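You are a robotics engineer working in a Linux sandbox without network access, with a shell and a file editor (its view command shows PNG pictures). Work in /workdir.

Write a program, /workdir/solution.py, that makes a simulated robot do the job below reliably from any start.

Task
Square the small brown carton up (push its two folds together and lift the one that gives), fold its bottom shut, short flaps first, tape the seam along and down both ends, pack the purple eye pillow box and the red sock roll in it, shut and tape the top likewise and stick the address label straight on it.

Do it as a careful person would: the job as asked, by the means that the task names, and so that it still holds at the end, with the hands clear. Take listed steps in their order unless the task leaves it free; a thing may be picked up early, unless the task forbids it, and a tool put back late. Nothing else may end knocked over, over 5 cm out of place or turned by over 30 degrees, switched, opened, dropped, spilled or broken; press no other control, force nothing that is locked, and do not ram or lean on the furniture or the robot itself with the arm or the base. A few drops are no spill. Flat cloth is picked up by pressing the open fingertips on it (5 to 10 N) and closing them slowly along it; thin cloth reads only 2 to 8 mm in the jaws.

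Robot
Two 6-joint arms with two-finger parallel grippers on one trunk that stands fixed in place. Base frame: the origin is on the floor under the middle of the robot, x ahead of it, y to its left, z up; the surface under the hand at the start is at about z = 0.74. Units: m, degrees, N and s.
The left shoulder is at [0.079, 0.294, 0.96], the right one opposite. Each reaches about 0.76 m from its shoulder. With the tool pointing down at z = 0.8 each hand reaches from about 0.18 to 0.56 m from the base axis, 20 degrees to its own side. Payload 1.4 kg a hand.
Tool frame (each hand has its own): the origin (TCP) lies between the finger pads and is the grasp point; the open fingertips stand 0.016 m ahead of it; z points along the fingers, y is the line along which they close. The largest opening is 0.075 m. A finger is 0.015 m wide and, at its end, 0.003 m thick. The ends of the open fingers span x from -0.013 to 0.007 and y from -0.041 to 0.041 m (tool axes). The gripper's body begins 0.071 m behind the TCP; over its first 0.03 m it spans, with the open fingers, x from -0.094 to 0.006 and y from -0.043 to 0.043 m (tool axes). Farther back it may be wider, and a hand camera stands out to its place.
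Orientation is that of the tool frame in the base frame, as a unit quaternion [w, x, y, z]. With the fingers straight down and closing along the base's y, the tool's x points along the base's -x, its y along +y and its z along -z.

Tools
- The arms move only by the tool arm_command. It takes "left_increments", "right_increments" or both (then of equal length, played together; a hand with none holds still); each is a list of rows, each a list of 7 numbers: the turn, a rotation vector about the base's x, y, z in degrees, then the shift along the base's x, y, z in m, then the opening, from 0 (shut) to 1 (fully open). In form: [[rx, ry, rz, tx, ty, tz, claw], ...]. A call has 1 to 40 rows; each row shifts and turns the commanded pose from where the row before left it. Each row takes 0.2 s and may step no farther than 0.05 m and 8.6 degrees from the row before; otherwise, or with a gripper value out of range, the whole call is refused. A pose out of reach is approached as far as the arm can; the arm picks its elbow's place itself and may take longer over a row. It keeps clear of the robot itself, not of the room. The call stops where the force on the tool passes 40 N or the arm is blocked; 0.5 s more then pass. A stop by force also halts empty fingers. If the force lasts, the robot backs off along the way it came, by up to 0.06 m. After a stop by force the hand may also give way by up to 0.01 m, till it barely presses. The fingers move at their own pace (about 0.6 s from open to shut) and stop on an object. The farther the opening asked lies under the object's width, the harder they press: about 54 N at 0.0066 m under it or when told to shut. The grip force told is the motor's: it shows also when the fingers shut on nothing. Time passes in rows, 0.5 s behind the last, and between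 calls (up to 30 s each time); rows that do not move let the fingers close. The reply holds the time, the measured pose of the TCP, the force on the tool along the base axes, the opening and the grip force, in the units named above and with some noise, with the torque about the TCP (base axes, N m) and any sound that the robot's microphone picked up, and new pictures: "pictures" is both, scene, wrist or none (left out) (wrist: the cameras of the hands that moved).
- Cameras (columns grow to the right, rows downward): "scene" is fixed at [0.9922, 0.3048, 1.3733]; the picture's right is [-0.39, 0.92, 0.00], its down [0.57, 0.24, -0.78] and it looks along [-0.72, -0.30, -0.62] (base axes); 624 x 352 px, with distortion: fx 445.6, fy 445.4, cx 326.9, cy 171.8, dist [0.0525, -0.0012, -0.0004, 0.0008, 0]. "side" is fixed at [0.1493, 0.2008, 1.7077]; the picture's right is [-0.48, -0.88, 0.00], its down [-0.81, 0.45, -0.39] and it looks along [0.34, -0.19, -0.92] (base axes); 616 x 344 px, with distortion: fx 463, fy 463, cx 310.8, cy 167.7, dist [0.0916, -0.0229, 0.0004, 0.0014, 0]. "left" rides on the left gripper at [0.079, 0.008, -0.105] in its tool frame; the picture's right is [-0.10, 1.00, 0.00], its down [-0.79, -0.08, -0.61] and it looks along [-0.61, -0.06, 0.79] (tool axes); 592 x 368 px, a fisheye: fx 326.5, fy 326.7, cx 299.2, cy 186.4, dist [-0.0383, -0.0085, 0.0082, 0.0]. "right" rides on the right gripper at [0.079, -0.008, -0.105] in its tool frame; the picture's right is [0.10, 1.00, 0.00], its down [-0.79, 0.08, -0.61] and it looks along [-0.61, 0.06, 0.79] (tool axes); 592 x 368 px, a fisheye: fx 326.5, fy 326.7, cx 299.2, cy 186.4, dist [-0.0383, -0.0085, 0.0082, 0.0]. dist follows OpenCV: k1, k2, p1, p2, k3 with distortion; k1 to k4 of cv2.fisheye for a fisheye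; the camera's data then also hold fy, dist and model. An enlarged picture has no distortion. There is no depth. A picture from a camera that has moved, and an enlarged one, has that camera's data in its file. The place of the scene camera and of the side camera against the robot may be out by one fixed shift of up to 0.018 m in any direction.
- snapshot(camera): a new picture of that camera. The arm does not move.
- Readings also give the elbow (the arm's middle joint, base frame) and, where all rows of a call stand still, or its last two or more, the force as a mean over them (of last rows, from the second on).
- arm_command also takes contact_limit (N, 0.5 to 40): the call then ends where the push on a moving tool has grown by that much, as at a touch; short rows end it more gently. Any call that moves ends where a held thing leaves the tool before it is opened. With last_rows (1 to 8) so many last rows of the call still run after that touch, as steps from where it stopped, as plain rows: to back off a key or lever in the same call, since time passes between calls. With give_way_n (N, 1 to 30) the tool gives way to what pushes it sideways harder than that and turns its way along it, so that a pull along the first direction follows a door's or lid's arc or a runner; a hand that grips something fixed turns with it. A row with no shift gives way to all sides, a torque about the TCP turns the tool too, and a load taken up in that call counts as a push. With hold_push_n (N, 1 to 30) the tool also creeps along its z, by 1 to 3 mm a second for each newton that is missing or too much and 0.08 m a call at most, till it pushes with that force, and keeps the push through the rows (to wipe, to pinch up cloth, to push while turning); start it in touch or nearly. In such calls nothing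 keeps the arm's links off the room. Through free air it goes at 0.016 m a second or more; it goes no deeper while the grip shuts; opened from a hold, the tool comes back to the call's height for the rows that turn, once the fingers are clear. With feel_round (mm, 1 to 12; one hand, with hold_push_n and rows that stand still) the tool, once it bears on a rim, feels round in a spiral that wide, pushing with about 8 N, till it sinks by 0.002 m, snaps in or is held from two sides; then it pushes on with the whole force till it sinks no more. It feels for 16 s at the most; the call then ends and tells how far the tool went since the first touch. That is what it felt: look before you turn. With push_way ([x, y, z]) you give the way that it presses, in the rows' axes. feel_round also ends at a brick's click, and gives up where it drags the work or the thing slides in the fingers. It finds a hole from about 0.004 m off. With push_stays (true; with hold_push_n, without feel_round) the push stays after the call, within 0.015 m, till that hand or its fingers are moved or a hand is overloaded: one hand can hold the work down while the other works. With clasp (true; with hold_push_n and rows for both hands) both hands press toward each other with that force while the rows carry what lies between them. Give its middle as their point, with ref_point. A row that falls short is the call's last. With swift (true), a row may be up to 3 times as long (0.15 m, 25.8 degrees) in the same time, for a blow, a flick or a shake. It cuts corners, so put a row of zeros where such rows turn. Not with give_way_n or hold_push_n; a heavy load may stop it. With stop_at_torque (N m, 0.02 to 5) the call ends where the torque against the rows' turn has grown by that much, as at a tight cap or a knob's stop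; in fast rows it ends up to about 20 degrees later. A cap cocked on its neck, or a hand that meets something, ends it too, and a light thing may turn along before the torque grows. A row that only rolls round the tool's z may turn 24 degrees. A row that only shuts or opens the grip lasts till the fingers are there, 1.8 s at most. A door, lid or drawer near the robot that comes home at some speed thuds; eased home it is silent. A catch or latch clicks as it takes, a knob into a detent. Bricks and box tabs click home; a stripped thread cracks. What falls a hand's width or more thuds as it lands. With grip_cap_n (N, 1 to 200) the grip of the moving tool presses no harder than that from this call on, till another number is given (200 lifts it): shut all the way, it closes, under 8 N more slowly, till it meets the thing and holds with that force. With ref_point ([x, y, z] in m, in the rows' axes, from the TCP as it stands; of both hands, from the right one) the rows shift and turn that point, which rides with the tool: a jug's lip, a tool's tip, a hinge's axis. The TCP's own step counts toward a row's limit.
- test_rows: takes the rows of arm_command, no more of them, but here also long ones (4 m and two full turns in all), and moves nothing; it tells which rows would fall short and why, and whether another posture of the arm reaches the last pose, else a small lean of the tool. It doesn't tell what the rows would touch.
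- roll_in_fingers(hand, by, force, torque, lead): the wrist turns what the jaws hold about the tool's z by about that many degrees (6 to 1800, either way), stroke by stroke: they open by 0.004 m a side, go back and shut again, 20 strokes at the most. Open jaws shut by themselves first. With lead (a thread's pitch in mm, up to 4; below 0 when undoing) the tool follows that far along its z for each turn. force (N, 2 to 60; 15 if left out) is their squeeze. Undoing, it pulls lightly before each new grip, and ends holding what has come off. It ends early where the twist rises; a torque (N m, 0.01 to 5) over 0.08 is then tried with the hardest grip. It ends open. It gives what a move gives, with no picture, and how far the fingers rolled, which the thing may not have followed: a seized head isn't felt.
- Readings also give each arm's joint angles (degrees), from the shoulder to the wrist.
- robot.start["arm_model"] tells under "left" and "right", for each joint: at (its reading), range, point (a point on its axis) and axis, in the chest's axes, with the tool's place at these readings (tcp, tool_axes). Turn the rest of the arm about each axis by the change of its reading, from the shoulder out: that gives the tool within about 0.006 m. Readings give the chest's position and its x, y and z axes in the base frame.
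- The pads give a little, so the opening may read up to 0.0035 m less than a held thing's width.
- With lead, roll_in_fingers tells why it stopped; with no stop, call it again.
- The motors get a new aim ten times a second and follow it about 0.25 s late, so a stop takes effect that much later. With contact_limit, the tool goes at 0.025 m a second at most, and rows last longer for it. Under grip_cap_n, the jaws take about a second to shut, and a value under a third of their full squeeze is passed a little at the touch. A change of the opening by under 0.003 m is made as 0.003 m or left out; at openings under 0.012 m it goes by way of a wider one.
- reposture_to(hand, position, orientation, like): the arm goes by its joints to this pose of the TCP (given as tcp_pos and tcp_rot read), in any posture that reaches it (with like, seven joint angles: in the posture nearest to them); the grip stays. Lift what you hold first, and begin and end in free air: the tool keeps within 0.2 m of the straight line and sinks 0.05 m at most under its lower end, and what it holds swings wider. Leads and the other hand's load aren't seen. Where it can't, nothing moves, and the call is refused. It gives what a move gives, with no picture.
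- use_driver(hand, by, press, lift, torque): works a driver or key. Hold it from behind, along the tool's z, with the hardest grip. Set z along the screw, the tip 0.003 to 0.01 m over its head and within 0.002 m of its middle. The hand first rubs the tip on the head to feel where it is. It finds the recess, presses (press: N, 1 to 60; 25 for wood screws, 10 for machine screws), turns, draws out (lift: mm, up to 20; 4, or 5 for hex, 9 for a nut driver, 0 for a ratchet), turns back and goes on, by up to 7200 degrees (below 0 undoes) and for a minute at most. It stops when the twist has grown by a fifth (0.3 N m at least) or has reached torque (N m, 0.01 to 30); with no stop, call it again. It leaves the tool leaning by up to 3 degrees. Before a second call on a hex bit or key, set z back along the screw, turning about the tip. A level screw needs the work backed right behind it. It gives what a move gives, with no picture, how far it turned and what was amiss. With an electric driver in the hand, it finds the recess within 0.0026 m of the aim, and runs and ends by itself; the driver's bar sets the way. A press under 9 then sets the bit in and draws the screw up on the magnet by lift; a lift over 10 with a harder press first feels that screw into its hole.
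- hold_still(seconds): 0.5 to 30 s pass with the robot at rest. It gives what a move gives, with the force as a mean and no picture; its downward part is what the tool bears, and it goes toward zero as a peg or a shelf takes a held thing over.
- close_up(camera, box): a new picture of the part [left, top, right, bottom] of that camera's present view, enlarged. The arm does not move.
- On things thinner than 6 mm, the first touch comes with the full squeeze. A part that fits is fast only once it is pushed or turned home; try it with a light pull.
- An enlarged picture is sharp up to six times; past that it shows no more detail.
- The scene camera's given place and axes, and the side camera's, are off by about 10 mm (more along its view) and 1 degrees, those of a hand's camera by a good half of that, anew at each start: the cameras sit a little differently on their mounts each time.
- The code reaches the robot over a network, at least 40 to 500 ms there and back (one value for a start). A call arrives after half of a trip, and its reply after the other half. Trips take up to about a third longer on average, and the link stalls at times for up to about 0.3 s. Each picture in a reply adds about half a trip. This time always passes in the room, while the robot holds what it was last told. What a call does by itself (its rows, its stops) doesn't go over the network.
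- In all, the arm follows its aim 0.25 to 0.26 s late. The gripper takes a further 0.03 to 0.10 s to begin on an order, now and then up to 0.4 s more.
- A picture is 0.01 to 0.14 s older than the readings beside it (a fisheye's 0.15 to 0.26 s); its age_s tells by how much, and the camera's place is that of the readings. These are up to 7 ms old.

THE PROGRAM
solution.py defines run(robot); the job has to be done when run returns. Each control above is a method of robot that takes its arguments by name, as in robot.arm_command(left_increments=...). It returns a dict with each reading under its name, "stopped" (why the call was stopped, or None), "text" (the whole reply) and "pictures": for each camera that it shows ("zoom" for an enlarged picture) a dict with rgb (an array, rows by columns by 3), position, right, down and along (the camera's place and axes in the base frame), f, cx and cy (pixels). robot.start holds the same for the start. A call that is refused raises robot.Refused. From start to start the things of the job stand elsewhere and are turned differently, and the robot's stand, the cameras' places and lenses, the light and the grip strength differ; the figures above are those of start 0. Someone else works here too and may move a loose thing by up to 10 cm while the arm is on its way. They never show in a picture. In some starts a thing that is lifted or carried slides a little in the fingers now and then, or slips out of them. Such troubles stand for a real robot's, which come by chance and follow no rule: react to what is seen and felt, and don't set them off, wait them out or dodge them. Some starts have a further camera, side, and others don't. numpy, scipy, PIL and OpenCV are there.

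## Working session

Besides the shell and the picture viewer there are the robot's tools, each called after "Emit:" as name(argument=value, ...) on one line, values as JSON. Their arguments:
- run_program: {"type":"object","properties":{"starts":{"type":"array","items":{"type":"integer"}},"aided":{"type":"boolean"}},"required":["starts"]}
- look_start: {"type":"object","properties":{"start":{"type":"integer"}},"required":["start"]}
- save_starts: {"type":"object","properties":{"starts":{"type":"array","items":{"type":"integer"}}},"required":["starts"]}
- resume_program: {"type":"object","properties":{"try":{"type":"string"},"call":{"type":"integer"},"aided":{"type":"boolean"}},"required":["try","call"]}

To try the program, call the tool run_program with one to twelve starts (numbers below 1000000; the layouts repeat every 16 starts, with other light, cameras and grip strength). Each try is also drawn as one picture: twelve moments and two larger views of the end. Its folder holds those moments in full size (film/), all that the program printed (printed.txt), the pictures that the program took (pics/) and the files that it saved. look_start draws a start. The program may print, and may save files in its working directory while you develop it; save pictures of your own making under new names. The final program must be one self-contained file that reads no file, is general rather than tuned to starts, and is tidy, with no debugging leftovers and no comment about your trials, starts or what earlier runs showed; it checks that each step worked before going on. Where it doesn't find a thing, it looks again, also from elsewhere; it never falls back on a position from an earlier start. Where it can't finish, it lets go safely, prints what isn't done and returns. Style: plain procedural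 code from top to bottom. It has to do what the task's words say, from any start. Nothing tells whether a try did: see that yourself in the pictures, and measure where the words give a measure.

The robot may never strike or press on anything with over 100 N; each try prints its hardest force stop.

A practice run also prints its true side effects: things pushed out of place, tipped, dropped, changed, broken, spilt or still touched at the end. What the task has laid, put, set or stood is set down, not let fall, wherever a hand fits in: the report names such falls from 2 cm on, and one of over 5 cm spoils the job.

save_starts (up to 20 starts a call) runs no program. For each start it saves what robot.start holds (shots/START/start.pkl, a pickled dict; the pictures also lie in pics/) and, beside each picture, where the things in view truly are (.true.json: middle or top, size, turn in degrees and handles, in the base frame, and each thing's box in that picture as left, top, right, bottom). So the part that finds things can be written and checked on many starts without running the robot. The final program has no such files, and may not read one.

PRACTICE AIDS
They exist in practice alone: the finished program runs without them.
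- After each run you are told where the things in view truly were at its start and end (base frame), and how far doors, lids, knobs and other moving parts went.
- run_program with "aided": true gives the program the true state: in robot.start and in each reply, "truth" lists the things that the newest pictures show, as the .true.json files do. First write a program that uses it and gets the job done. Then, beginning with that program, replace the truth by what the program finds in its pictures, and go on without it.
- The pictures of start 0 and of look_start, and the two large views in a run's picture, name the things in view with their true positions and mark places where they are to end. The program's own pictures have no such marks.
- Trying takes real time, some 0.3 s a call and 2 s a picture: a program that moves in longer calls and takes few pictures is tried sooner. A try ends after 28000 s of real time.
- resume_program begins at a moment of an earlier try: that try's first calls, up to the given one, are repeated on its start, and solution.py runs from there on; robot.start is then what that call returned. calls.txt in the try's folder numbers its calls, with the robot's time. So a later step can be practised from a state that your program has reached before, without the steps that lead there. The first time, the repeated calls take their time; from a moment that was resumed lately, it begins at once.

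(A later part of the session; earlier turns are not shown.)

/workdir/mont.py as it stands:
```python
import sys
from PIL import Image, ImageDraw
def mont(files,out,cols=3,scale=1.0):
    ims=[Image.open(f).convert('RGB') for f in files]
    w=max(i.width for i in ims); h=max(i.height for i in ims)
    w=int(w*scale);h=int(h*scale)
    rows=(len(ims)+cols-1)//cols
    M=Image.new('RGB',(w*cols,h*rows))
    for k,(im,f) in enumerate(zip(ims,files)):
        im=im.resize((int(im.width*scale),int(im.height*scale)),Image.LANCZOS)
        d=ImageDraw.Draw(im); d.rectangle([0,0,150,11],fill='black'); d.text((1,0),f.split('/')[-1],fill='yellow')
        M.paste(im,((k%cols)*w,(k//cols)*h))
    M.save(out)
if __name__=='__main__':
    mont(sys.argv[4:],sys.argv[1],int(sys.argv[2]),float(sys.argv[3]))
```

```bash
cd /workdir && cat dev/dbg.py dev/x23.py dev/x10.py dev/d_fit.py
```

```text
# ---- development helpers
import pickle, time
from PIL import Image
np.set_printoptions(precision=4, suppress=True, linewidth=200)
def shot(name, cam, box=None):
    r = S['robot'].snapshot(camera=cam) if box is None else S['robot'].close_up(camera=cam, box=[int(b) for b in box])
    p = dict(list(r['pictures'].values())[0])
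    Image.fromarray(p['rgb']).save(f'z_{name}.png')
    S['truth'] = r.get('truth')
    pickle.dump(dict(pic=p, reply={k: v for k, v in S['reply'].items() if k != 'pictures'}, truth=r.get('truth')), open(f'z_{name}.pkl', 'wb'))
    return p
def cam0(cam):
    if 'cams' not in S: S['cams'] = {}
    if cam not in S['cams']:
        S['cams'][cam] = S['robot'].start.get('pictures', {}).get(cam) or S['robot'].snapshot(camera=cam)['pictures'][cam]
    return S['cams'][cam]
def zoom(name, cam, centre, half):
    p = cam0(cam); T = camera_pose(p)
    c = project(p, T, np.array(centre, float)); h = half * p['f'] / np.linalg.norm(np.array(centre) - T[:3, 3])
    H, W = p['rgb'].shape[:2]
    return shot(name, cam, [max(0, c[0] - h), max(0, c[1] - h), min(W, c[0] + h), min(H, c[1] + h)])
def truth(name):
    for t in S.get('truth') or []:
        if t['name'].endswith(name): return t
def angles():
    out = []
    for t in S.get('truth') or []:
        n = t['name'].replace('small brown carton', 'C')
        if 'now' in t: out.append(''.join(w[0] for w in n.split()[1:]) + '=%.0f' % t['now'])
        elif n == 'C': out.insert(0, 'C %s yaw %s tilt %s' % (t['centre'], t['yaw'], t['tilt']))
    return ' '.join(out[:1] + sorted(out[1:]))
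def say(tag, *hands):
    r = S['reply']
    for h in hands:
        M, G = tool(h), S['goal'][h]
        print(tag, h[0], 't', r['time'], 'p', M[:3, 3], 'err', ((M[:3, 3] - G[:3, 3]) * 1000).round(1), round(gap(M, G)[1], 1), 'F', r[h + '_wrist_force'], 'w', r[h + '_grip_width'], 'm %.0f' % joints(h, M)[1], (r['stopped'] or '')[:90])
def log(*a):
    with open('log.txt', 'a') as f: f.write(' '.join(str(x) for x in a) + '\n')
print = log if not globals().get('OFFLINE') else print

def true_place():
    S['truth'] = S['robot'].start['truth']
    b = truth('back wall'); c = truth('back top flap')['centre']; a = truth('left wall')['centre']
    d = np.array(a) - b['centre']; yaw = math.degrees(math.atan2(d[1], d[0])) - 90
    m = np.array(b['centre']) + unit(d * (1, 1, 0)) * 0.075
    return vec(m[0], m[1], yaw)
def save_state(name='state'):
    pickle.dump({k: v for k, v in S.items() if k not in ('robot', 'views', 'cams')} | {'reply': {k: v for k, v in S['reply'].items() if k != 'pictures'}}, open(name + '.pkl', 'wb'))
    print('STATE', name, 'time', S['reply']['time'])
def load_state(robot, path):
    S.clear(); S.update(pickle.load(open('/workdir/runs/' + path + '.pkl', 'rb'))); S['robot'] = Spy(robot)
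    if 'left_tcp_pos' in robot.start: S['reply'] = robot.start
def draw_fit(v, slabs, C=None, inner=True, name=None):
    C = v['C'] if C is None else C
    im = v['pic']['rgb'].copy(); hid = v['hidden'] > 0; im[hid] = im[hid] // 4 * 3 + np.uint8([0, 0, 50])
    e = find_edges(v, C, slabs, 3, inner)
    if e:
        for f, n, o, w in zip(e['found'], e['normal'], e['offset'], e['weight']):
            u = f - n * o; cv2.circle(im, (int(round(u[0])), int(round(u[1]))), 1, (0, 255, 0) if w > 0 and abs(o) < 1.8 else (255, 0, 0), -1)
    if name: Image.fromarray(im).save(f'z_{name}.png')
    return im
def keep_view(name, hand):
    v = look(hand); Image.fromarray(v['pic']['rgb']).save(f'z_{name}.png')
    pickle.dump(dict(pic=dict(v['pic']), C=v['C'], T=v['T'], q=v['q'], hand=hand), open(f'z_{name}.pkl', 'wb')); return v
def keep_zoom(name, hand, centre, half, aspect=0.65):
    p = cam0(hand); C = tool(hand) @ mount(hand, S['errors'][hand]); c = project(p, C, np.array(centre, float)); h = half * p['f'] / np.linalg.norm(centre - C[:3, 3])
    box = [int(x) for x in (max(0, c[0] - h), max(0, c[1] - h * aspect), min(591, c[0] + h), min(367, c[1] + h * aspect))]
    z = dict(list(S['robot'].close_up(camera=hand, box=box)['pictures'].values())[0]); Image.fromarray(z['rgb']).save(f'z_{name}.png')
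    N = tool(hand) ; told = read_pose(S['reply'], hand) @ mount(hand, np.zeros(18))
    pickle.dump(dict(pic=z, C=C @ inv(told) @ camera_pose(z), T=N, hand=hand), open(f'z_{name}.pkl', 'wb'))
ROLLER_=vec(0.141,-0.0495,0)
NAMES=['front','left','back','right']
def true_carton(tr=None, quiet=True):
    """(T, skew, flaps) from the truth of the scene and side cameras."""
    if tr is None:
        tr = []
        for cam in ('scene', 'side'):
            try: tr += S['robot'].snapshot(camera=cam).get('truth') or []
            except Exception: pass
        S['truth'] = list({t['name']: t for t in tr}.values())
    d = {t['name'].replace('small brown carton ', ''): t for t in tr}
    old = S.get('carton') or dict(T=np.eye(4), skew=90, flaps=np.zeros(8))
    skew = d['left wall']['now'] if 'left wall' in d else 180 - d['back wall']['now'] if 'back wall' in d else old['skew']
    flaps = np.array(old['flaps'], float); A, B = [], []
    names = [f'{n} {e} flap' for e in ('bottom', 'top') for n in NAMES]
    for k, n in enumerate(names):
        if n in d: flaps[k] = d[n]['now']
    sl = carton_slabs(np.eye(4), skew, flaps)
    for k, n in enumerate(names):
        if n in d:
            T, h = sl[4 + k]; A += [apply(T, (0, 0, -h[2])), T[:3, 3]]; B += [d[n]['pivot'], d[n]['centre']]
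    for k, n in ((0, 'small brown carton'), (1, 'left wall'), (2, 'back wall'), (3, 'right wall')):
        if n in d: A.append(sl[k][0][:3, 3]); B.append(d[n]['centre'])
    A, B = np.array(A), np.array(B); u, _, v = np.linalg.svd((B - B.mean(0)).T @ (A - A.mean(0)))
    R = u @ np.diag([1, 1, np.linalg.det(u @ v)]) @ v; T = pose(R, B.mean(0) - R @ A.mean(0))
    if not quiet: print('fit', np.abs(apply(T, A) - B).max().round(4), len(A))
    return dict(T=T, skew=skew, flaps=flaps)
def tell(tag):
    c = true_carton(); T = c['T']
    print(tag, 't', S['reply']['time'], 'at', T[:3, 3].round(3), 'x', T[:3, 0].round(2), 'z', T[:3, 2].round(2), 'skew', round(c['skew'], 1), c['flaps'].round(0)); return c
def true_things():
    for t in S['truth']:
        for key, name in (('tape gun', 'gun'), ('sock roll', 'sock'), ('pillow box', 'box'), ('feeder', 'feeder')):
            if t['name'].endswith(key):
                S['things'][name] = [(pose(turn(EZ, t['yaw']), t['centre']), np.array(t['size']) / 2)]
        if t['name'].endswith('address label') and t['centre'][2] < 0.82:
            S['things']['label'] = [(pose(turn(EZ, t['yaw']), t['centre']), vec(0.038, 0.057, 0.002))]
        if t['name'].endswith('leaflet'):
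            S['things']['leaflet'] = [(pose(turn(EZ, t['yaw'] + 90) @ turn(EY, 20), vec(*t['centre']) + (-0.035, 0, 0)), vec(0.012, 0.21, 0.145))]
class Spy:
    def __init__(s, robot): s.r = robot; s.start = robot.start; s.Refused = getattr(robot, 'Refused', None); s.n = 0
    def __getattr__(s, k):
        f = getattr(s.r, k)
        def g(**a):
            out = f(**a); s.n += 1
            odd = [l for l in out['text'].split('\n') if l.strip() and not l.startswith(('time:', 'left_', 'right_', 'chest ', 'left joints', 'right joints', 'stops so far'))]
            if odd and k not in ('snapshot', 'close_up'): print('  !', s.n, out.get('time'), ' | '.join(odd)[:300])
            return out
        return g
def rel(tag):
    c=tell(tag); T=c['T']
    for h in SIGN:
        M=inv(T)@tool(h); w=S['reply'][h+'_grip_width']/2
        print('    ',h[0],(apply(M,[(0.007,-w,0.015),(0.007,w,0.015)])*1000).round(0).astype(int).tolist(),'err',((tool(h)[:3,3]-S['goal'][h][:3,3])*1000).round(0),round(gap(tool(h),S['goal'][h])[1],1),'F',S['reply'][h+'_wrist_force'])
def see_carton():
    note_carton(**tell('see')); true_things()
def rel2(tag):
    c=true_carton(); T=c['T']; s=f"{tag} z {T[2,3]:.3f} pitch {math.degrees(math.asin(-T[2,2])):.0f} yaw {math.degrees(math.asin(-T[0,0])):.0f} roll {math.degrees(math.asin(T[2,0])):.0f} sk {c['skew']:.0f}"
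    for h in SIGN:
        M=inv(T)@tool(h); w=S['reply'][h+'_grip_width']/2
        s+=f" {h[0]} {(apply(M,[(0.007,-w,0.015),(0.007,w,0.015)])*1000).round(0).astype(int).ravel()} ln{math.degrees(math.acos(abs(M[0,2]))):.0f} e{((tool(h)[:3,3]-S['goal'][h][:3,3])*1000).round(0).astype(int)} F{np.round(S['reply'][h+'_wrist_force']).astype(int)}"
    print(s); return T
def dev_leaflet(): S['things']['leaflet']=[(pose(turn(EY,20),(S['mat'][0]+0.245,S['mat'][1],0.87)),vec(0.012,0.3,0.145))]; S['things'].pop('clutter',None)
_move=move
def move(paths,*a,**k):
    out=_move(paths,*a,**k); r=S['reply']
    if not out and not globals().get('OFFLINE'):
        with open('stiff.txt','a') as f:
            for h in paths: f.write(' '.join(str(x) for x in np.r_[SIGN[h],joints_for(h,S.get('told',{}).get(h,command_pose(h,S['goal'][h])))[0],joints_for(h,read_pose(r,h))[0],r[h+'_wrist_force'],r[h+'_moment']])+'\n')
    return out
def run(robot):
    load_state(robot,'037_start0/state'); cam0('scene'); see_carton()
    at=fold_pair(True,135,0.06); G=dict(S['goal']); c=S['carton']['T'][:3,3]+(0,0,0.07)
    for wait in (4,6,10,20):
        robot.hold_still(seconds=wait); tell('held')
        move(at(100,0.0),step=0.02); move(at(70,0.02),step=0.02); f=tell('off')['flaps']
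        if min(f[1],f[3])>92: break
        move(at(95),step=0.02); move(G,step=0.012)
    move(at(70,0.08),step=0.02); see_carton(); save_state('short')
    at=fold_pair(False,90,0.055);  zoom(0,'scene',c,0.2); G=dict(S['goal']); save_state()
    if true_carton()['flaps'][0]<60: return
    for wait in (2,10,30,30):
        robot.hold_still(seconds=wait); tell('held')
        move(at(75,0.01),step=0.02); move(at(40,0.02),step=0.02); tell('off'); robot.hold_still(seconds=5); tell('off')
        move(at(75),step=0.01); move(G,step=0.01)
    zoom(1,'scene',c,0.2)
ROLLER=vec(0.141,-0.0495,0)
def gun_at(p,f,g):
    f=unit(f); u=-EZ*math.cos(math.radians(g))-f*math.sin(math.radians(g)); w=np.cross(EZ,f); R=np.column_stack([u,np.cross(w,u),w])
    return pose(R,np.array(p)-R@ROLLER)
def gunpose():
    t=truth('tape gun'); return pose(turn(EZ,t['yaw']),t['centre'])
def run(robot):
    load_state(robot,'007_start0/state'); cam0('scene'); cam0('side')
    S['things']['clutter']=[(pose(np.eye(3),(0.5,0,TABLE)),vec(0.3,0.8,0.06))]
    G=pose(turn(EZ,5),(0.459,-0.448,0.769))
    b=math.radians(20); H=pose(aim((math.sin(b),0,-math.cos(b)),-EX),vec(-0.055,-0.0165,-0.007))
    T=G@H; travel('right',backed(T,0.09),0.8,exact=True)
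    move({'right':T},step=0.015); settle({'right':T})
    move({},{'right':0},wait=4)
    G=pose(turn(EZ,60),(0.48,-0.46,0.769)); P=G@H
    move({'right':[shifted(T,(0,0,0.07)),shifted(P,(0,0,0.07)),shifted(P,(0,0,0.01))]},step=0.015); say('park','right')
    move({},{'right':0.8},wait=3); move({'right':backed(P,0.1)})
    zoom(0,'side',G[:3,3],0.2); print(truth('tape gun')); G=gunpose()
    b=math.radians(15); H=pose(aim((math.sin(b),0,-math.cos(b)),EX),vec(-0.045,-0.0165,-0.007))
    T=G@H; print(joints('right',T)); travel('right',backed(T,0.09),0.8,exact=True)
    move({'right':T},step=0.015); settle({'right':T}); say('at','right')
    move({},{'right':0},wait=4); H=inv(G)@tool('right')
    move({'right':shifted(T,(0,0,0.15))},step=0.015); say('up','right')
    f=vec(-1,1,0); f=unit(f); p=vec(0.53,-0.19,0.751+0.0125)
    S['things'].pop('clutter'); S['load']['right']=np.array([np.r_[apply(inv(H),c),r] for c,r in (((0.035,0.009,0),0.062),((0.141,-0.05,0),0.03),((-0.14,-0.016,0),0.025))])
    L=at_tip(aim((0.3,-0.5,-1),-EX),(0.47,0.1,0.745)); travel('left',shifted(L,(0,0,0.05)),0.0); move({'left':shifted(L,(0,0,-0.03))})
    A=gun_at(p+(0,0,0.06),f,20)@H; print(joints('right',A))
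    travel('right',A,exact=True); say('vert','right')
    S['H']=H; save_state()
    zoom(1,'scene',p+(0,0,0.15),0.2); print(truth('tape gun'), (tool('right')@inv(H))[:3,3])
    move({'right':gun_at(p+(0,0,-0.025),f,20)@H},step=0.008); say('press','right'); print(apply(tool('right')@inv(H),ROLLER))
    zoom(2,'scene',p+f*0.03,0.08)
    for k,d in enumerate((0.04,0.1,0.17)):
        move({'right':gun_at(p+f*d+(0,0,-0.025),f,20)@H},step=0.008); say('drag','right'); print(S['reply']['right_moment'],apply(tool('right')@inv(H),ROLLER))
        zoom(3+k,'scene',p+f*0.06,0.12)
    move({'right':gun_at(p+f*d+(0,0,0.06),f,20)@H},step=0.008); say('lift','right'); print(S['reply']['right_moment'],apply(tool('right')@inv(H),ROLLER))
    zoom(6,'scene',p+f*0.08+(0,0,0.02),0.12)
    move({'right':gun_at(p+f*(d-0.03),f,20)@H},step=0.008); say('down','right')
    zoom(7,'scene',p+f*0.08+(0,0,0.02),0.12)
    move({'right':gun_at(p+f*(d-0.03)+(0,0,0.05),f,-60)@H},step=0.008); say('tilt','right'); print(S['reply']['right_moment'],apply(tool('right')@inv(H),ROLLER))
    zoom(8,'scene',p+f*0.08+(0,0,0.02),0.12)
    print([t['name'] for t in S['truth'] if 'carton' not in t['name']])


# ---------------------------------------------------------------- shapes, and fitting them to pictures

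LENGTH, WIDTH, HEIGHT, BOARD, FLAP = 0.22, 0.15, 0.1015, 0.0035, 0.076


def carton_slabs(T, skew, flaps):
    """The carton's panels as (pose, half size): four walls, four bottom flaps, four top flaps.

    Its frame has x along the length, y from the front wall to the back wall and z from bottom to top.
    Walls and flaps go front, left, back, right; a flap is open at 0 degrees and shut at 90.
    """
    lean = vec(-math.cos(math.radians(skew)), math.sin(math.radians(skew)), 0) * WIDTH
    a, b = vec(-LENGTH / 2, -WIDTH / 2, 0), vec(LENGTH / 2, -WIDTH / 2, 0)
    corners = [a, b, b + lean, a + lean]
    walls, ends = [], [[], []]
    for k in range(4):
        p, q = corners[k], corners[(k + 1) % 4]
        along, size = unit(q - p), np.linalg.norm(q - p)
        inward = vec(-along[1], along[0], 0)
        middle = (p + q) / 2 - inward * BOARD / 2
        high = HEIGHT / 2 - BOARD * (k % 2)
        walls.append((T @ pose(np.column_stack([along, inward, EZ]), middle), vec(size / 2, BOARD / 2, high)))
        for end, up in enumerate((-EZ, EZ)):
            angle = math.radians(flaps[4 * end + k])
            out = up * math.cos(angle) + inward * math.sin(angle)
            R = np.column_stack([along, np.cross(out, along), out])
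            ends[end].append((T @ pose(R, middle + up * high + out * FLAP / 2),
                              vec(size / 2 - (0.005 if k % 2 else 0.001), BOARD / 2, FLAP / 2)))
    return walls + ends[0] + ends[1]


def cast(slabs, origin, directions):
    """Distance to the first slab along each ray (inf where there is none), and the normal there."""
    depth, normal = np.full(len(directions), np.inf), np.zeros((len(directions), 3))
    for T, half in slabs:
        o, d = (origin - T[:3, 3]) @ T[:3, :3], directions @ T[:3, :3]
        d = np.where(np.abs(d) < 1e-9, 1e-9, d)
        near, far = (-np.sign(d) * half - o) / d, (np.sign(d) * half - o) / d
        face, t = near.argmax(1), near.max(1)
        hit = (t < far.min(1)) & (t > 0) & (t < depth)
        depth[hit] = t[hit]
        normal[hit] = T[:3, :3].T[face[hit]] * -np.sign(d[hit, face[hit]])[:, None]
    return depth, normal


def slab_edges(half, spacing):
    """Points along a slab's edges in its own frame, with the edges' directions."""
    points, ways = [], []
    for k in range(3):
        n = int(2 * half[k] / spacing)
        if n < 2:
            continue
        for s in (-1, 1):
            for t in (-1, 1):
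                p = np.zeros((n, 3))
                p[:, k] = (np.arange(n) + 0.5) / n * 2 - 1
                p[:, (k + 1) % 3], p[:, (k + 2) % 3] = s, t
                points.append(p * half)
                ways.append(np.tile(np.eye(3)[k], (n, 1)))
    return np.vstack(points), np.vstack(ways)


def gripper_parts(width):
    """Corner points of the convex parts of a hand, in its tool frame."""
    def block(xs, ys, zs):
        return [(x, y, z) for x in xs for y in ys for z in zs]
    parts = []
    for s in (-1, 1):
        y = s * width / 2
        middle = block((-0.056, 0.008), (y, y + s * 0.026), (-0.055,))
        parts.append(block((-0.009, 0.007), (y, y + s * 0.003), (0.016,)) + middle)
        parts.append(middle + block((-0.094, 0.008), (y, y + s * 0.028), (-0.065, -0.075)))
    side = max(0.045, width / 2 + 0.028)
    parts.append(block((-0.094, 0.008), (-side, side), (-0.068, -0.1)))
    parts.append(block((-0.085, -0.012), (-0.032, 0.032), (-0.1, -0.2)))
    parts.append(block((-0.012, 0.102), (-0.014, 0.014), (-0.106, -0.136)))
    return [np.array(p) for p in parts]


def hull_mask(pic, C, parts):
    """The pixels that convex parts, given by their corners in the base frame, cover."""
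    mask = np.zeros(pic["rgb"].shape[:2], np.uint8)
    t = np.linspace(0, 1, 5)[:, None, None, None]
    for p in parts:
        p = (p[:, None] * t + p[None] * (1 - t)).reshape(-1, 3)
        p = p[(p - C[:3, 3]) @ C[:3, 2] > 0.012]
        if len(p) > 2:
            cv2.fillConvexPoly(mask, cv2.convexHull(np.clip(project(pic, C, p), -5000, 5000).astype(np.int32)), 1)
    return mask


def grow(mask, n):
    return cv2.dilate(mask.astype(np.uint8), cv2.getStructuringElement(cv2.MORPH_ELLIPSE, (2 * n + 1, 2 * n + 1))) > 0


def tint(rgb):
    """Logarithms of red over green and of blue over green, which shade hardly changes."""
    v = np.log(np.asarray(rgb, np.float32) + 6)
    return np.stack([v[..., 0] - v[..., 1], v[..., 2] - v[..., 1]], -1)


def sample(image, pixels):
    pixels = np.asarray(pixels, np.float32)
    flat = pixels.reshape(-1, 2)
    flat = np.vstack([flat, np.zeros((-len(flat) % 512, 2), np.float32)]).reshape(-1, 512, 2)
    out = cv2.remap(image, flat[..., 0], flat[..., 1], cv2.INTER_LINEAR, borderMode=cv2.BORDER_REPLICATE)
    return out.reshape(-1, *image.shape[2:])[:pixels.size // 2].reshape(pixels.shape[:-1] + image.shape[2:])


def find_edges(view, C, slabs, reach, inner=False, spacing=0.01):
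    """Pairs points on the slabs' visible edges with the edges that the picture shows near them."""
    pic, eye = view["pic"], C[:3, 3]
    parts = [slab_edges(half, spacing) for _, half in slabs]
    index = np.concatenate([np.full(len(p), k) for k, (p, _) in enumerate(parts)])
    local = np.vstack([p for p, _ in parts])
    world = np.vstack([apply(T, p) for (T, _), (p, _) in zip(slabs, parts)])
    way = np.vstack([w @ T[:3, :3].T for (T, _), (_, w) in zip(slabs, parts)])
    at = project(pic, C, world)
    along = project(pic, C, world + 0.001 * way) - at
    along /= np.linalg.norm(along, axis=1, keepdims=True) + 1e-9
    normal = along[:, ::-1] * (1, -1)
    far = np.linalg.norm(world - eye, axis=1)
    rows, columns = pic["rgb"].shape[:2]
    keep = ((world - eye) @ C[:3, 2] > 0.02) & (at > 3).all(1) & (at < (columns - 4, rows - 4)).all(1)
    keep &= cast(slabs, eye, (world - eye) / far[:, None])[0] > far - 0.001
    index, local, at, along, normal, far = (v[keep] for v in (index, local, at, along, normal, far))
    if not len(at):
        return None
    (d0, n0), (d1, n1) = (cast(slabs, eye, rays(pic, C, at + s * 0.7 * normal)) for s in (-1, 1))
    normal[np.isinf(d0)] *= -1
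    outline = np.isinf(d0) != np.isinf(d1)
    outline &= np.isinf(cast(slabs, eye, rays(pic, C, at + 4 * normal))[0])
    keep = outline.copy()
    if inner:
        (d2, n2), (d3, n3) = (cast(slabs, eye, rays(pic, C, at + s * 5 * normal)) for s in (-1, 1))
        both = np.isfinite(d0) & np.isfinite(d1) & np.isfinite(d2) & np.isfinite(d3)
        with np.errstate(invalid="ignore"):
            keep |= both & ((np.abs(d0 - d1) > 0.012) | (((n0 * n1).sum(1) < 0.8) & ((n2 * n3).sum(1) < 0.8)))
    index, local, at, along, normal, far, outline = (v[keep] for v in (index, local, at, along, normal, far, outline))
    if not len(at):
        return None
    steps = np.arange(-reach - 3, reach + 4)
    grid = (at[:, None, None] + normal[:, None, None] * steps[None, :, None, None]
            + along[:, None, None] * np.arange(-2, 3)[None, None, :, None])
    colour, like, hidden = (sample(view[k], grid).mean(2) for k in ("tone", "like", "hidden"))
    hidden = np.maximum(hidden, ((grid < 0) | (grid > (columns - 1, rows - 1))).any((2, 3)))
    change = np.linalg.norm(colour[:, 2:] - colour[:, :-2], axis=2)
    strong = change[:, 2:-2]
    peak = (strong >= change[:, 1:-3]) & (strong >= change[:, 3:-1])
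    inside, outside = like[:, :-6], like[:, 6:]
    worth = np.where(outline[:, None], np.clip(inside - outside, 0.03, 1) * inside, 0.5 * np.minimum(inside, outside))
    seen = (hidden[:, :-6] < 0.1) & (hidden[:, 6:] < 0.1) & (hidden[:, 3:-3] < 0.1)
    score = np.minimum(strong / 0.12, 1) * worth * peak * seen * np.exp(-0.5 * (steps[3:-3] / reach) ** 2)
    best, n = score.argmax(1), np.arange(len(at))
    a, b, c = (change[n, best + k] for k in (1, 2, 3))
    offset = steps[3:-3][best] + np.clip(0.5 * (a - c) / np.minimum(a - 2 * b + c, -1e-6), -0.5, 0.5)
    weight = score[n, best]
    return dict(index=index, local=local, normal=normal, found=at + normal * offset[:, None], offset=offset,
                weight=np.where(weight > 0.08, np.sqrt(weight), 0), outline=outline, open=seen[:, reach])


def edge_misses(view, C, slabs, edges):
    T = np.array([T for T, _ in slabs])[edges["index"]]
    world = np.einsum("nij,nj->ni", T[:, :3, :3], edges["local"]) + T[:, :3, 3]
    return ((project(view["pic"], C, world) - edges["found"]) * edges["normal"]).sum(1)


def fit_edges(views, model, x0, spread, reaches=(24, 16, 10, 6, 4, 3), inner=False, centre=None):
    """Moves the numbers x, each within about its spread, till model(x) lies on the pictures' edges.

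    model(x) gives the slabs and each view's camera pose. Returns x and the share of edges that agree.
    """
    x, spread = np.array(x0, float), np.array(spread, float)
    centre = x.copy() if centre is None else np.array(centre, float)
    for reach in reaches:
        slabs, cameras = model(x)
        found = [find_edges(v, C, slabs, reach, inner and reach <= 6) for v, C in zip(views, cameras)]
        if all(e is None for e in found):
            return x, 0.0
        weight, outline, shown = (np.concatenate([e[k] for e in found if e]) for k in ("weight", "outline", "open"))

        def misses(x):
            slabs, cameras = model(x)
            return np.concatenate([edge_misses(v, C, slabs, e) for v, C, e in zip(views, cameras, found) if e])
        r = misses(x)
        J = np.column_stack([(misses(x + 0.01 * d) - r) / 0.01 for d in np.diag(spread)])
        u, step = (x - centre) / spread, np.zeros(len(x))
        for scale in np.geomspace(reach, max(0.8, reach / 5), 8):
            w = weight ** 2 / (1 + ((r + J @ step) / scale) ** 2) ** 2 / max(1.5, reach / 4) ** 2
            step = -np.linalg.solve((J.T * w) @ J + np.eye(len(x)), (J.T * w) @ r + u)
        x += step * spread
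    agree = (np.abs(misses(x)) < 2) & (weight > 0)
    return x, (agree & outline & shown).sum() / max(20, (outline & shown).sum())
```

```bash
cd /workdir && cat dev/c_cam.py dev/e_cal.py; cat b.sh v.sh l.sh; cat runs/041_start0/log.txt | tail -40; grep -n "277.7\|306.8" runs/041_start0/calls.txt
```

```text
# ---------------------------------------------------------------- cameras

def camera_pose(pic):
    u, _, v = np.linalg.svd(np.column_stack([pic["right"], pic["down"], pic["along"]]))
    return pose(u @ v, pic["position"])


def project(pic, T, points):
    """Pixels of base-frame points in a picture whose camera stands at T."""
    p = (np.asarray(points, float) - T[:3, 3]) @ T[:3, :3]
    k = pic.get("dist")
    if pic.get("model") == "fisheye":
        r = np.hypot(p[..., 0], p[..., 1]) + 1e-12
        a = np.arctan2(r, p[..., 2])
        s = a * (1 + k[0] * a ** 2 + k[1] * a ** 4 + k[2] * a ** 6 + k[3] * a ** 8) / r
        x, y = p[..., 0] * s, p[..., 1] * s
    else:
        z = np.maximum(p[..., 2], 1e-3)
        x, y = p[..., 0] / z, p[..., 1] / z
        if k is not None:
            r = np.minimum(x * x + y * y, 2.0)
            s = 1 + k[0] * r + k[1] * r * r + k[4] * r ** 3
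            x, y = (x * s + 2 * k[2] * x * y + k[3] * (r + 2 * x * x), y * s + k[2] * (r + 2 * y * y) + 2 * k[3] * x * y)
    return np.stack([pic["f"] * x + pic["cx"], pic.get("fy", pic["f"]) * y + pic["cy"]], -1)


def rays(pic, T, pixels):
    """Unit directions in the base frame that the pixels look along."""
    pixels = np.asarray(pixels, float)
    x = (pixels[..., 0] - pic["cx"]) / pic["f"]
    y = (pixels[..., 1] - pic["cy"]) / pic.get("fy", pic["f"])
    k = pic.get("dist")
    r = np.hypot(x, y) + 1e-12
    a = r.copy()
    if pic.get("model") == "fisheye":
        for _ in range(8):
            a = r / (1 + k[0] * a ** 2 + k[1] * a ** 4 + k[2] * a ** 6 + k[3] * a ** 8)
    else:
        for _ in range(0 if k is None else 8):
            a = r / (1 + k[0] * a ** 2 + k[1] * a ** 4 + k[4] * a ** 6)
        a = np.arctan(a)
    return np.stack([x / r * np.sin(a), y / r * np.sin(a), np.cos(a)], -1) @ T[:3, :3].T


def on_level(pic, T, pixels, z):
    d = rays(pic, T, pixels)
    return T[:3, 3] + d * ((z - T[2, 3]) / np.minimum(d[..., 2:], -1e-3))


# ---------------------------------------------------------------- pictures, and what the arms truly do

USUAL = np.r_[0, 0.8, 0, 0, 0, 0, 0, -1, np.zeros(10)]
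SPREAD = np.r_[1.5, 1.5, 1.5, 3.5, 2, 2, 0.5, 0.4, 0.5, 10, 6, 6, 0.5, 0.5, 0.5, 5, 5, 15]
FINGERTIPS = np.array([(0.0054, -0.0397, 0.0142), (0.0054, 0.0397, 0.0142)])


def mount(hand, errors):
    """The hand camera's pose in the tool frame."""
    s = SIGN[hand]
    u, _, v = np.linalg.svd([[-0.0975 * s, -0.7868, -0.6094], [0.9952, -0.0773 * s, -0.0593 * s], [0, -0.6122, 0.7907]])
    return pose(u @ v, (0.079, 0.0078 * s, -0.105)) @ pose(rot(np.radians(errors[12:15])), errors[15:] / 1000)


def box_corners(slab):
    return apply(slab[0], np.array([(x, y, z) for x in (-1, 1) for y in (-1, 1) for z in (-1, 1)]) * slab[1])


def make_view(hand, pic, widths, other):
    """A hand camera's picture with its true pose, how much each pixel looks like card, and what the arms hide."""
    rgb = pic["rgb"]
    q = joints_for(hand, camera_pose(pic) @ inv(mount(hand, np.zeros(18))))[0]
    T = true_links(hand, q)[-1]
    C = T @ mount(hand, S["errors"][hand])
    smooth = cv2.GaussianBlur(rgb, (0, 0), 1)
    view = dict(hand=hand, pic=pic, q=q, T=T, C=C, tint=tint(smooth), tone=np.log(rgb.astype(np.float32) + 25))
    parts = [apply(T, p) for p in gripper_parts(widths[hand])[:5]]
    parts += [apply(other[6], p) for p in gripper_parts(widths[OTHER[hand]])]
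    parts += [box_corners((other[3] @ pose(np.eye(3), (0.04, 0, 0.02)), vec(0.075, 0.04, 0.06))),
              box_corners((other[2] @ pose(np.eye(3), (0.12, 0, 0.05)), vec(0.16, 0.04, 0.045)))]
    view["arms"] = hull_mask(pic, C, parts)
    view["hidden"] = grow(view["arms"], 20).astype(np.float32)
    if hand in S["brown"]:
        rate_card(view)
    return view


def rate_card(view):
    off = (view["tint"] - S["brown"][view["hand"]]) / (0.085, 0.13)
    view["like"] = np.exp(-0.5 * (off ** 2).sum(2)).astype(np.float32)
    grey = (view["like"] < 0.1) & (off[..., 0] > -5.5) & (off[..., 0] < 0) & (view["pic"]["rgb"].max(2) < 125)
    slack = 8 if S["errors"][view["hand"]][15:].any() else 22
    view["hidden"] = grow(grow(view["arms"], slack) & grey | (cv2.erode(view["arms"], np.ones((2 * slack, 2 * slack))) > 0), 3).astype(np.float32)


def look(hand):
    pic = S["robot"].snapshot(camera=hand)["pictures"][hand]
    other = true_links(OTHER[hand], read_joints(S["reply"], OTHER[hand]))
    return make_view(hand, pic, {h: S["reply"][h + "_grip_width"] for h in SIGN}, other)


def level_map(view, image, z, cell=0.004):
    """The picture laid on a level plane, on a grid that starts at (0.1, -0.8); and where it shows anything."""
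    x, y = np.meshgrid(np.arange(0.1, 0.9, cell), np.arange(-0.8, 0.8, cell), indexing="ij")
    points = np.stack([x, y, np.full_like(x, z)], -1)
    at = project(view["pic"], view["C"], points)
    shown = (at > 1).all(2) & (at < np.array(image.shape[1::-1]) - 2).all(2) & (sample(view["hidden"], at) < 0.5)
    return sample(image.astype(np.float32), at), shown


def best_rectangle(score, size, yaws, rim=0.03, cell=0.004):
    """Middle and turn of the rectangle that has the most score within and the least round it."""
    n = int((math.hypot(*size) / 2 + rim) / cell) + 1
    x, y = np.meshgrid(*[np.arange(-n, n + 1) * cell] * 2, indexing="ij")
    best = (-np.inf,)
    for yaw in yaws:
        c, s = math.cos(math.radians(yaw)), math.sin(math.radians(yaw))
        out = np.maximum(np.abs(c * x + s * y) - size[0] / 2, np.abs(c * y - s * x) - size[1] / 2)
        kernel = ((out < 0) * 2.0 - (out < rim)) / (out < 0).sum()
        total = cv2.filter2D(score.astype(np.float32), -1, kernel.astype(np.float32), borderType=cv2.BORDER_CONSTANT)
        i, j = np.unravel_index(total.argmax(), total.shape)
        best = max(best, (total[i, j], 0.1 + i * cell, -0.8 + j * cell, yaw))
    return best


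def flat_pose(x, y, yaw):
    """The frame of the flat carton whose outline has its middle at x, y."""
    R = turn(EZ, yaw) @ np.column_stack([EY, EZ, EX])
    return pose(R, vec(x, y, TABLE + BOARD + WIDTH / 2) + R[:, 0] * WIDTH / 2)


def green_of(view):
    t = view["tint"]
    return (t[..., 0] < S["brown"].get(view["hand"], (0.3,))[0] - 0.55) & (t[..., 1] < 0.05) & (view["pic"]["rgb"][..., 1] > 35)


def find_flat_carton(views):
    """Learns the card's colour from what lies on the green mat, and finds the flat carton roughly."""
    total, count = 0, 0
    for view in views:
        green, shown = level_map(view, green_of(view), TABLE)
        green = cv2.morphologyEx(((green > 0.5) & shown).astype(np.uint8), cv2.MORPH_OPEN, np.ones((2, 2)))
        green[:25], green[160:], green[:, :110], green[:, 300:] = 0, 0, 0, 0
        if green.sum() < 300:
            continue
        within = cv2.fillConvexPoly(np.zeros_like(green), cv2.convexHull(cv2.findNonZero(green)), 1) > 0
        colour = level_map(view, view["tint"], TABLE)[0][within & shown & ~grow(green, 3)]
        S["brown"][view["hand"]] = np.median(colour[colour[:, 0] - colour[:, 1] > np.median(colour[:, 0] - colour[:, 1]) - 0.05], 0)
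        rate_card(view)
        like, shown = level_map(view, view["like"] * (view["like"] > 0.4), TABLE + 0.01)
        total = total + np.where(grow(within, 16), like - 0.3, -0.1) * shown
        count = count + shown
    if len(S["brown"]) < 2:
        return None
    found = best_rectangle(total / np.maximum(count, 1), (HEIGHT + 2 * FLAP, LENGTH + WIDTH), range(-45, 46, 3))
    return found[1:] if found[0] > 0.25 else None


def find_mat(views):
    """The middle of the green mat that the work is done on."""
    total, count = 0, 0
    for view in views:
        green, shown = level_map(view, green_of(view), TABLE)
        shown &= level_map(view, view["like"], TABLE)[0] < 0.3
        total, count = total + (green - 0.4) * shown, count + shown
    return vec(*best_rectangle(total / np.maximum(count, 1), (0.32, 0.44), [0], 0.02)[1:3])


def see_fingertips(hand, views):
    """The open fingertips' pixels, from the mean of pictures with changing backgrounds."""
    mean = np.mean([v["pic"]["rgb"][..., :2].mean(2) for v in views], 0).astype(np.float32)
    tips = []
    for u, v in project(views[0]["pic"], mount(hand, np.zeros(18)), FINGERTIPS).astype(int):
        window = mean[v - 55:v + 65, u - 55:u + 55]
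        limit = (np.percentile(window[-25:], 15) + np.median(window[:55])) / 2
        dark = (cv2.resize(window, None, fx=4, fy=4, interpolation=cv2.INTER_CUBIC) < limit).astype(np.uint8)
        _, labels, boxes, _ = cv2.connectedComponentsWithStats(cv2.morphologyEx(dark, cv2.MORPH_OPEN, np.ones((5, 5))))
        k = np.bincount(labels[-1][labels[-1] > 0]).argmax()
        top = boxes[k, 1]
        tips.append((u - 55.5 + (np.flatnonzero(labels[top + 6] == k).mean() + 0.5) / 4, v - 55.5 + top / 4))
    return np.array(tips)


def camera_on(view, slabs, reaches):
    """Where the camera must be for the slabs to lie on the picture, and how firmly that is known."""
    def camera(x):
        return view["C"] @ pose(rot(x[:3]), x[3:])
    x, share = fit_edges([view], lambda x: (slabs, [camera(x)]), np.zeros(6), [0.06] * 3 + [0.015] * 3, reaches)
    C = camera(x)
    edges = find_edges(view, C, slabs, 3)
    if share < 0.5:
        return None
    edges = {k: v[(edges["weight"] > 0) & (np.abs(edges["offset"]) < 1.5)] for k, v in edges.items()}
    r = edge_misses(view, C, slabs, edges)
    J = np.column_stack([(edge_misses(view, C @ pose(rot(d[:3]), d[3:]), slabs, edges) - r) / 1e-5 for d in np.eye(6) * 1e-5])
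    doubt = np.linalg.inv(J.T @ J / 8 + np.eye(6)) + np.diag([0.002] * 3 + [0.0007] * 3) ** 2
    return C, np.linalg.cholesky(np.linalg.inv(doubt)).T


def solve_errors(views, tips, place, doubt=(0.03, 0.03, 5)):
    """Fits both arms' errors and the flat carton's place to the cameras' poses against the carton."""
    views = [v for v in views if v.get("against")]

    def misses(x):
        errors = {"left": USUAL + x[:18] * SPREAD, "right": USUAL + x[18:36] * SPREAD}
        carton = flat_pose(*(place + x[36:] * doubt))
        out = [x]
        for v in views:
            e = errors[v["hand"]]
            E = inv(carton @ v["against"][0]) @ true_links(v["hand"], v["q"], e)[-1] @ mount(v["hand"], e)
            r = v["against"][1] @ np.r_[unrot(E[:3, :3]), E[:3, 3]]
            out.append(r / (1 + r @ r / 30) ** 0.25)
        for h, (pic, pixels) in tips.items():
            out.append((project(pic, mount(h, errors[h]), FINGERTIPS) - pixels).ravel() / 0.7)
        return np.concatenate(out)
    x = least_squares(misses, np.zeros(39), ftol=1e-4).x
    S["errors"] = {"left": USUAL + x[:18] * SPREAD, "right": USUAL + x[18:36] * SPREAD}
    S["goal"] = {h: tool(h) for h in SIGN}
    return place + x[36:] * doubt


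def viewpoints(hand, target, count, chance):
    """Tool poses in widely differing postures whose camera has the target in the upper middle of its picture."""
    found = []
    while len(found) < 60:
        q = chance.uniform((-15, -25, 35, 0, 35, -105), (70, 65, 150, 82, 145, 105))
        T = links(hand, q)[-1]
        d = apply(inv(T @ mount(hand, np.zeros(18))), target)
        far = np.linalg.norm(d)
        if (0.29 < far < 0.42 and abs(d[0]) < 0.2 * far and -0.33 * far < d[1] < -0.12 * far and d[2] > 0
                and T[2, 3] > 0.88 and SIGN[hand] * T[1, 3] > -0.12 and clearance(hand, q) > 0.04):
            found.append(q)
    chosen = [joints(hand, S["goal"][hand])[0]]
    for _ in range(count):
        chosen.append(max(found, key=lambda q: min(np.linalg.norm((q - c) * (1, 1, 1, 1, 1, 0.4)) for c in chosen)))
    order = [chosen.pop(0)]
    while chosen:
        order.append(chosen.pop(int(np.argmin([np.abs((q - order[-1]) * (1, 1, 1, 1, 1, 0.6)).max() for q in chosen]))))
    return order[1:]


def rest_pose(hand):
    return links(hand, vec(-25, -25, 125, 55, 90, 0))[-1]


def calibrate(given=None):
    """Looks at the flat carton from many postures to learn each arm's errors; returns the carton's place."""
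    S["things"]["leaflet"] = [(pose(turn(EY, 18), (0.66, 0.02, 0.87)), vec(0.04, 0.35, 0.15))]
    S["things"]["clutter"] = [(pose(np.eye(3), (0.5, 0, TABLE)), vec(0.3, 0.8, 0.08))]
    views = []
    for hand, q in (("left", (25, -20, 110, 70, 95, 25)), ("right", (25, -20, 110, 70, 95, 25))):
        travel(hand, links(hand, vec(*q))[-1], 1.0)
    views = [look(hand) for hand in SIGN]
    place = find_flat_carton(views)
    if place is None:
        raise Trouble("the flat carton is not to be seen")
    place, doubt = np.array(place), (0.03, 0.03, 5)
    if given is not None:
        place, doubt = np.array(given), (0.0003, 0.0003, 0.3)
    chance, tips = np.random.default_rng(1), {}

    def measure(view, reaches):
        carton = flat_pose(*place)
        view["C"] = true_links(view["hand"], view["q"])[-1] @ mount(view["hand"], S["errors"][view["hand"]])
        seen = camera_on(view, carton_slabs(carton, 2, [0] * 8), reaches)
        view["against"] = seen and (inv(carton) @ seen[0], seen[1])

    for view in views:
        measure(view, (48, 36, 24, 16, 10, 6, 4, 3))
    for hand in SIGN:
        travel(OTHER[hand], rest_pose(OTHER[hand]))
        for k, q in enumerate(viewpoints(hand, vec(*place[:2], TABLE), 7, chance)):
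            if k in (0, 2, 4):
                place = solve_errors(views, tips, place, doubt)
            travel(hand, true_links(hand, q)[-1])
            views.append(look(hand))
            measure(views[-1], (40, 28, 16, 10, 6, 4, 3))
        own = [v for v in views if v["hand"] == hand]
        tips[hand] = own[0]["pic"], see_fingertips(hand, own)
    place = solve_errors(views, tips, place, doubt)
    for view in views:
        measure(view, (10, 6, 4, 3))
    place = solve_errors(views, tips, place, doubt)
    S["views"] = views
    for view in views:
        view["C"] = true_links(view["hand"], view["q"])[-1] @ mount(view["hand"], S["errors"][view["hand"]])
    S["mat"] = find_mat(views)
    note_carton(flat_pose(*place), 2, np.zeros(8))
    if min(sum(bool(v["against"]) for v in views if v["hand"] == h) for h in SIGN) < 5:
        raise Trouble("the hands' cameras do not show the carton well enough")
    return place
#!/bin/bash
# b.sh xNN : build solution.py from parts + experiment
cd /workdir/dev; cat [a-h]_*.py dbg.py $1.py > ../solution.py; python3 -m py_compile ../solution.py
#!/bin/bash
# v.sh [cols] [scale] [glob] [dir]: montage of z_*.png of the newest run, print its log
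cd /workdir; d=${4:-$(ls -dt runs/* | head -1)}; echo $d $(date +%H:%M); cat $d/log.txt | cut -c1-230 | tail -${N:-70}; tail -1 $d/calls.txt
python3 mont.py /tmp/a.png ${1:-3} ${2:-1} $(ls -tr $d/z_${3:-*}.png | sort -V)
#!/bin/bash
# l.sh n [lines]: logs of the newest n runs
cd /workdir; for d in $(ls -dt runs/* | head -$1 | sort); do echo "== $d $(tail -1 $d/calls.txt)"; cut -c1-${W:-200} $d/log.txt | grep -E "${G:-.}" | tail -${2:-20}; done
see t 170.0 at [ 0.412 -0.04   0.866] x [-0.73  0.68 -0.  ] z [ 0. -0. -1.] skew 87.0 [ 0. -0.  0. -0.  1.  1.  2. -0.]
stances 0.2818836361608358 {'left': (array([ 0.43, -0.25, -0.87]), array([-0.86,  0.16, -0.48])), 'right': (array([ 0.22,  0.13, -0.97]), array([-0.87,  0.48, -0.14]))}
0 [ 0.412 -0.04 ] 87 [ 0.  2.  0.  1.  1.  1.  2. -0.] [([0.0, 0.0, -0.0], [-0.0, -1.0, 0.0]), ([-2.0, -0.0, -1.0], [5.0, 0.0, 1.0])]
6 [ 0.412 -0.04 ] 87 [ 0.  5.  0.  4.  1.  1.  2. -0.] [([1.0, 0.0, -3.0], [-1.0, -1.0, 3.0]), ([-4.0, -0.0, -6.0], [4.0, 0.0, 4.0])]
12 [ 0.412 -0.04 ] 87 [ 0.  9.  0.  8.  1.  1.  2. -0.] [([2.0, 1.0, -7.0], [-2.0, -1.0, 4.0]), ([-6.0, -0.0, -12.0], [3.0, -0.0, 6.0])]
20 [ 0.413 -0.04 ] 87 [ 0. 15.  0. 11.  1.  1.  2. -0.] [([3.0, 1.0, -12.0], [-4.0, -1.0, 5.0]), ([-4.0, 0.0, -21.0], [-3.0, -1.0, 10.0])]
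30 [ 0.413 -0.04 ] 87 [ 0. 26.  0. 22.  1.  1.  2. -0.] [([7.0, 1.0, -15.0], [-8.0, -0.0, 3.0]), ([-2.0, 1.0, -29.0], [-4.0, -2.0, 8.0])]
45 [ 0.413 -0.04 ] 87 [ 0. 44.  0. 45.  1.  1.  2. -0.] [([11.0, 1.0, -12.0], [-7.0, -0.0, -3.0]), ([1.0, 4.0, -28.0], [-6.0, -9.0, -1.0])]
60 [ 0.413 -0.04 ] 87 [ 0. 57. -0. 60.  1.  1.  2. -0.] [([15.0, 1.0, -11.0], [-7.0, -1.0, -1.0]), ([4.0, 6.0, -27.0], [-7.0, -6.0, -1.0])]
75 [ 0.413 -0.041] 87 [-0. 74. -1. 77.  1.  1.  2. -0.] [([13.0, 1.0, -8.0], [4.0, 0.0, -3.0]), ([8.0, 7.0, -23.0], [-7.0, -5.0, -4.0])]
90 [ 0.413 -0.041] 87 [-0. 83. -1. 90.  1.  1.  2. -0.] [([6.0, 1.0, -14.0], [14.0, 1.0, 6.0]), ([11.0, 9.0, -20.0], [-7.0, -5.0, -3.0])]
105 [ 0.413 -0.041] 87 [ -0. 104.  -1. 100.   1.   1.   2.  -0.] [([-3.0, 1.0, -15.0], [17.0, 1.0, 1.0]), ([13.0, 10.0, -22.0], [-3.0, -3.0, 1.0])]
120 [ 0.413 -0.041] 87 [ -0. 113.  -1. 112.   1.   1.   2.  -0.] [([-7.0, 1.0, -23.0], [9.0, 1.0, 8.0]), ([15.0, 10.0, -25.0], [-4.0, -2.0, 3.0])]
135 [ 0.413 -0.041] 88 [ -4. 127.  -1. 126.   1.   1.   2.  -0.] [([-7.0, 1.0, -32.0], [0.0, 1.0, 9.0]), ([15.0, 10.0, -31.0], [-2.0, -3.0, 6.0])]
135 [ 0.413 -0.042] 88 [ -4. 137.  -1. 134.   2.   1.   1.  -0.] [([-7.0, 0.0, -30.0], [0.0, 0.0, -2.0]), ([14.0, 10.0, -29.0], [2.0, -3.0, -2.0])]
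held t 202.6 at [ 0.413 -0.042  0.866] x [-0.73  0.69  0.  ] z [-0.  0. -1.] skew 87.8 [ -4. 137.  -1. 135.   2.   1.   1.  -0.]
off t 211.2 at [ 0.409 -0.045  0.866] x [-0.72  0.7   0.  ] z [ 0.  0. -1.] skew 87.7 [-1. 82. -1. 80.  2.  1.  1. -0.]
held t 215.1 at [ 0.409 -0.045  0.866] x [-0.72  0.7  -0.  ] z [ 0. -0. -1.] skew 87.4 [ -3. 138.  -1. 139.   2.   1.   1.  -0.]
off t 225.1 at [ 0.408 -0.046  0.866] x [-0.71  0.7   0.  ] z [-0. -0. -1.] skew 87.4 [-1. 83. -1. 84.  2.  1.  1. -0.]
held t 229.1 at [ 0.407 -0.046  0.866] x [-0.71  0.7   0.  ] z [-0.  0. -1.] skew 87.3 [ -2. 138.  -1. 139.   2.   1.   1.  -0.]
off t 243.1 at [ 0.408 -0.048  0.866] x [-0.71  0.71  0.  ] z [ 0.  0. -1.] skew 87.4 [-2. 84. -1. 84.  1.  1.  1. -0.]
held t 247.1 at [ 0.408 -0.048  0.866] x [-0.71  0.7  -0.  ] z [ 0. -0. -1.] skew 87.4 [ -2. 138.  -1. 138.   2.   1.   1.  -0.]
off t 271.2 at [ 0.408 -0.049  0.866] x [-0.71  0.7   0.  ] z [ 0.  0. -1.] skew 87.4 [-2. 84. -0. 84.  1.  1.  1. -0.]
see t 277.7 at [ 0.405 -0.048  0.866] x [-0.7   0.71 -0.  ] z [ 0. -0. -1.] skew 87.4 [-2. 90. -0. 93.  1.  1.  1. -0.]
STATE short time 277.7
stances 1.1228159171242327 {'left': (array([-0.  , -0.71, -0.71]), array([-1.  ,  0.01, -0.01])), 'right': (array([ 0.61,  0.35, -0.71]), array([-0.74,  0.58, -0.35]))}
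0 [ 0.405 -0.048] 87 [-1. 90. -0. 93.  1.  1.  1. -0.] [([-2.0, -0.0, -1.0], [4.0, 1.0, 1.0]), ([-1.0, -0.0, -0.0], [2.0, 0.0, 0.0])]
6 [ 0.405 -0.048] 87 [ 2. 87.  1. 84.  1.  1.  1. -0.] [([-3.0, -1.0, -5.0], [1.0, 0.0, 4.0]), ([0.0, -0.0, -3.0], [-2.0, 0.0, 3.0])]
12 [ 0.406 -0.047] 88 [ 6. 86.  4. 84.  1.  1.  1. -0.] [([-1.0, -1.0, -12.0], [-3.0, 3.0, 7.0]), ([2.0, -0.0, -4.0], [-3.0, -0.0, 2.0])]
20 [ 0.408 -0.047] 88 [11. 85.  8. 84.  1.  1.  1. -0.] [([2.0, -3.0, -23.0], [-5.0, 5.0, 10.0]), ([5.0, -0.0, -7.0], [-6.0, -0.0, 2.0])]
30 [ 0.409 -0.047] 88 [18. 85. 13. 84.  1.  1.  1. -0.] [([6.0, -5.0, -36.0], [-10.0, 8.0, 13.0]), ([9.0, 0.0, -10.0], [-9.0, -1.0, 3.0])]
45 [ 0.409 -0.048] 89 [35. 86. 22. 84.  1.  1.  1. -0.] [([15.0, -10.0, -45.0], [-17.0, 17.0, 14.0]), ([15.0, -0.0, -9.0], [-14.0, 1.0, -0.0])]
60 [ 0.411 -0.047] 90 [57. 88. 61. 88. -0.  1.  2. -0.] [([15.0, -10.0, -43.0], [-9.0, 18.0, -2.0]), ([15.0, -0.0, -5.0], [-11.0, 1.0, -5.0])]
75 [ 0.434 -0.027] 90 [47. 88. 66. 88. -2.  1.  2. -0.] [([15.0, -10.0, -40.0], [-0.0, 12.0, -2.0]), ([12.0, -0.0, -6.0], [6.0, 0.0, 1.0])]
90 [ 0.441 -0.02 ] 90 [47. 88. 67. 88. -5.  1.  9. -0.] [([11.0, -10.0, -45.0], [8.0, 6.0, 7.0]), ([2.0, -0.0, -31.0], [21.0, -1.0, 24.0])]
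90 [ 0.446 -0.015] 90 [ 48.  88.  67.  88. -10.   1.  15.  -0.] [([10.0, -10.0, -45.0], [1.0, 8.0, 6.0]), ([-12.0, 0.0, -45.0], [28.0, -1.0, 22.0])]
STATE state time 306.8
186:186 277.7 s arm_command
222:222 306.8 s arm_command
```

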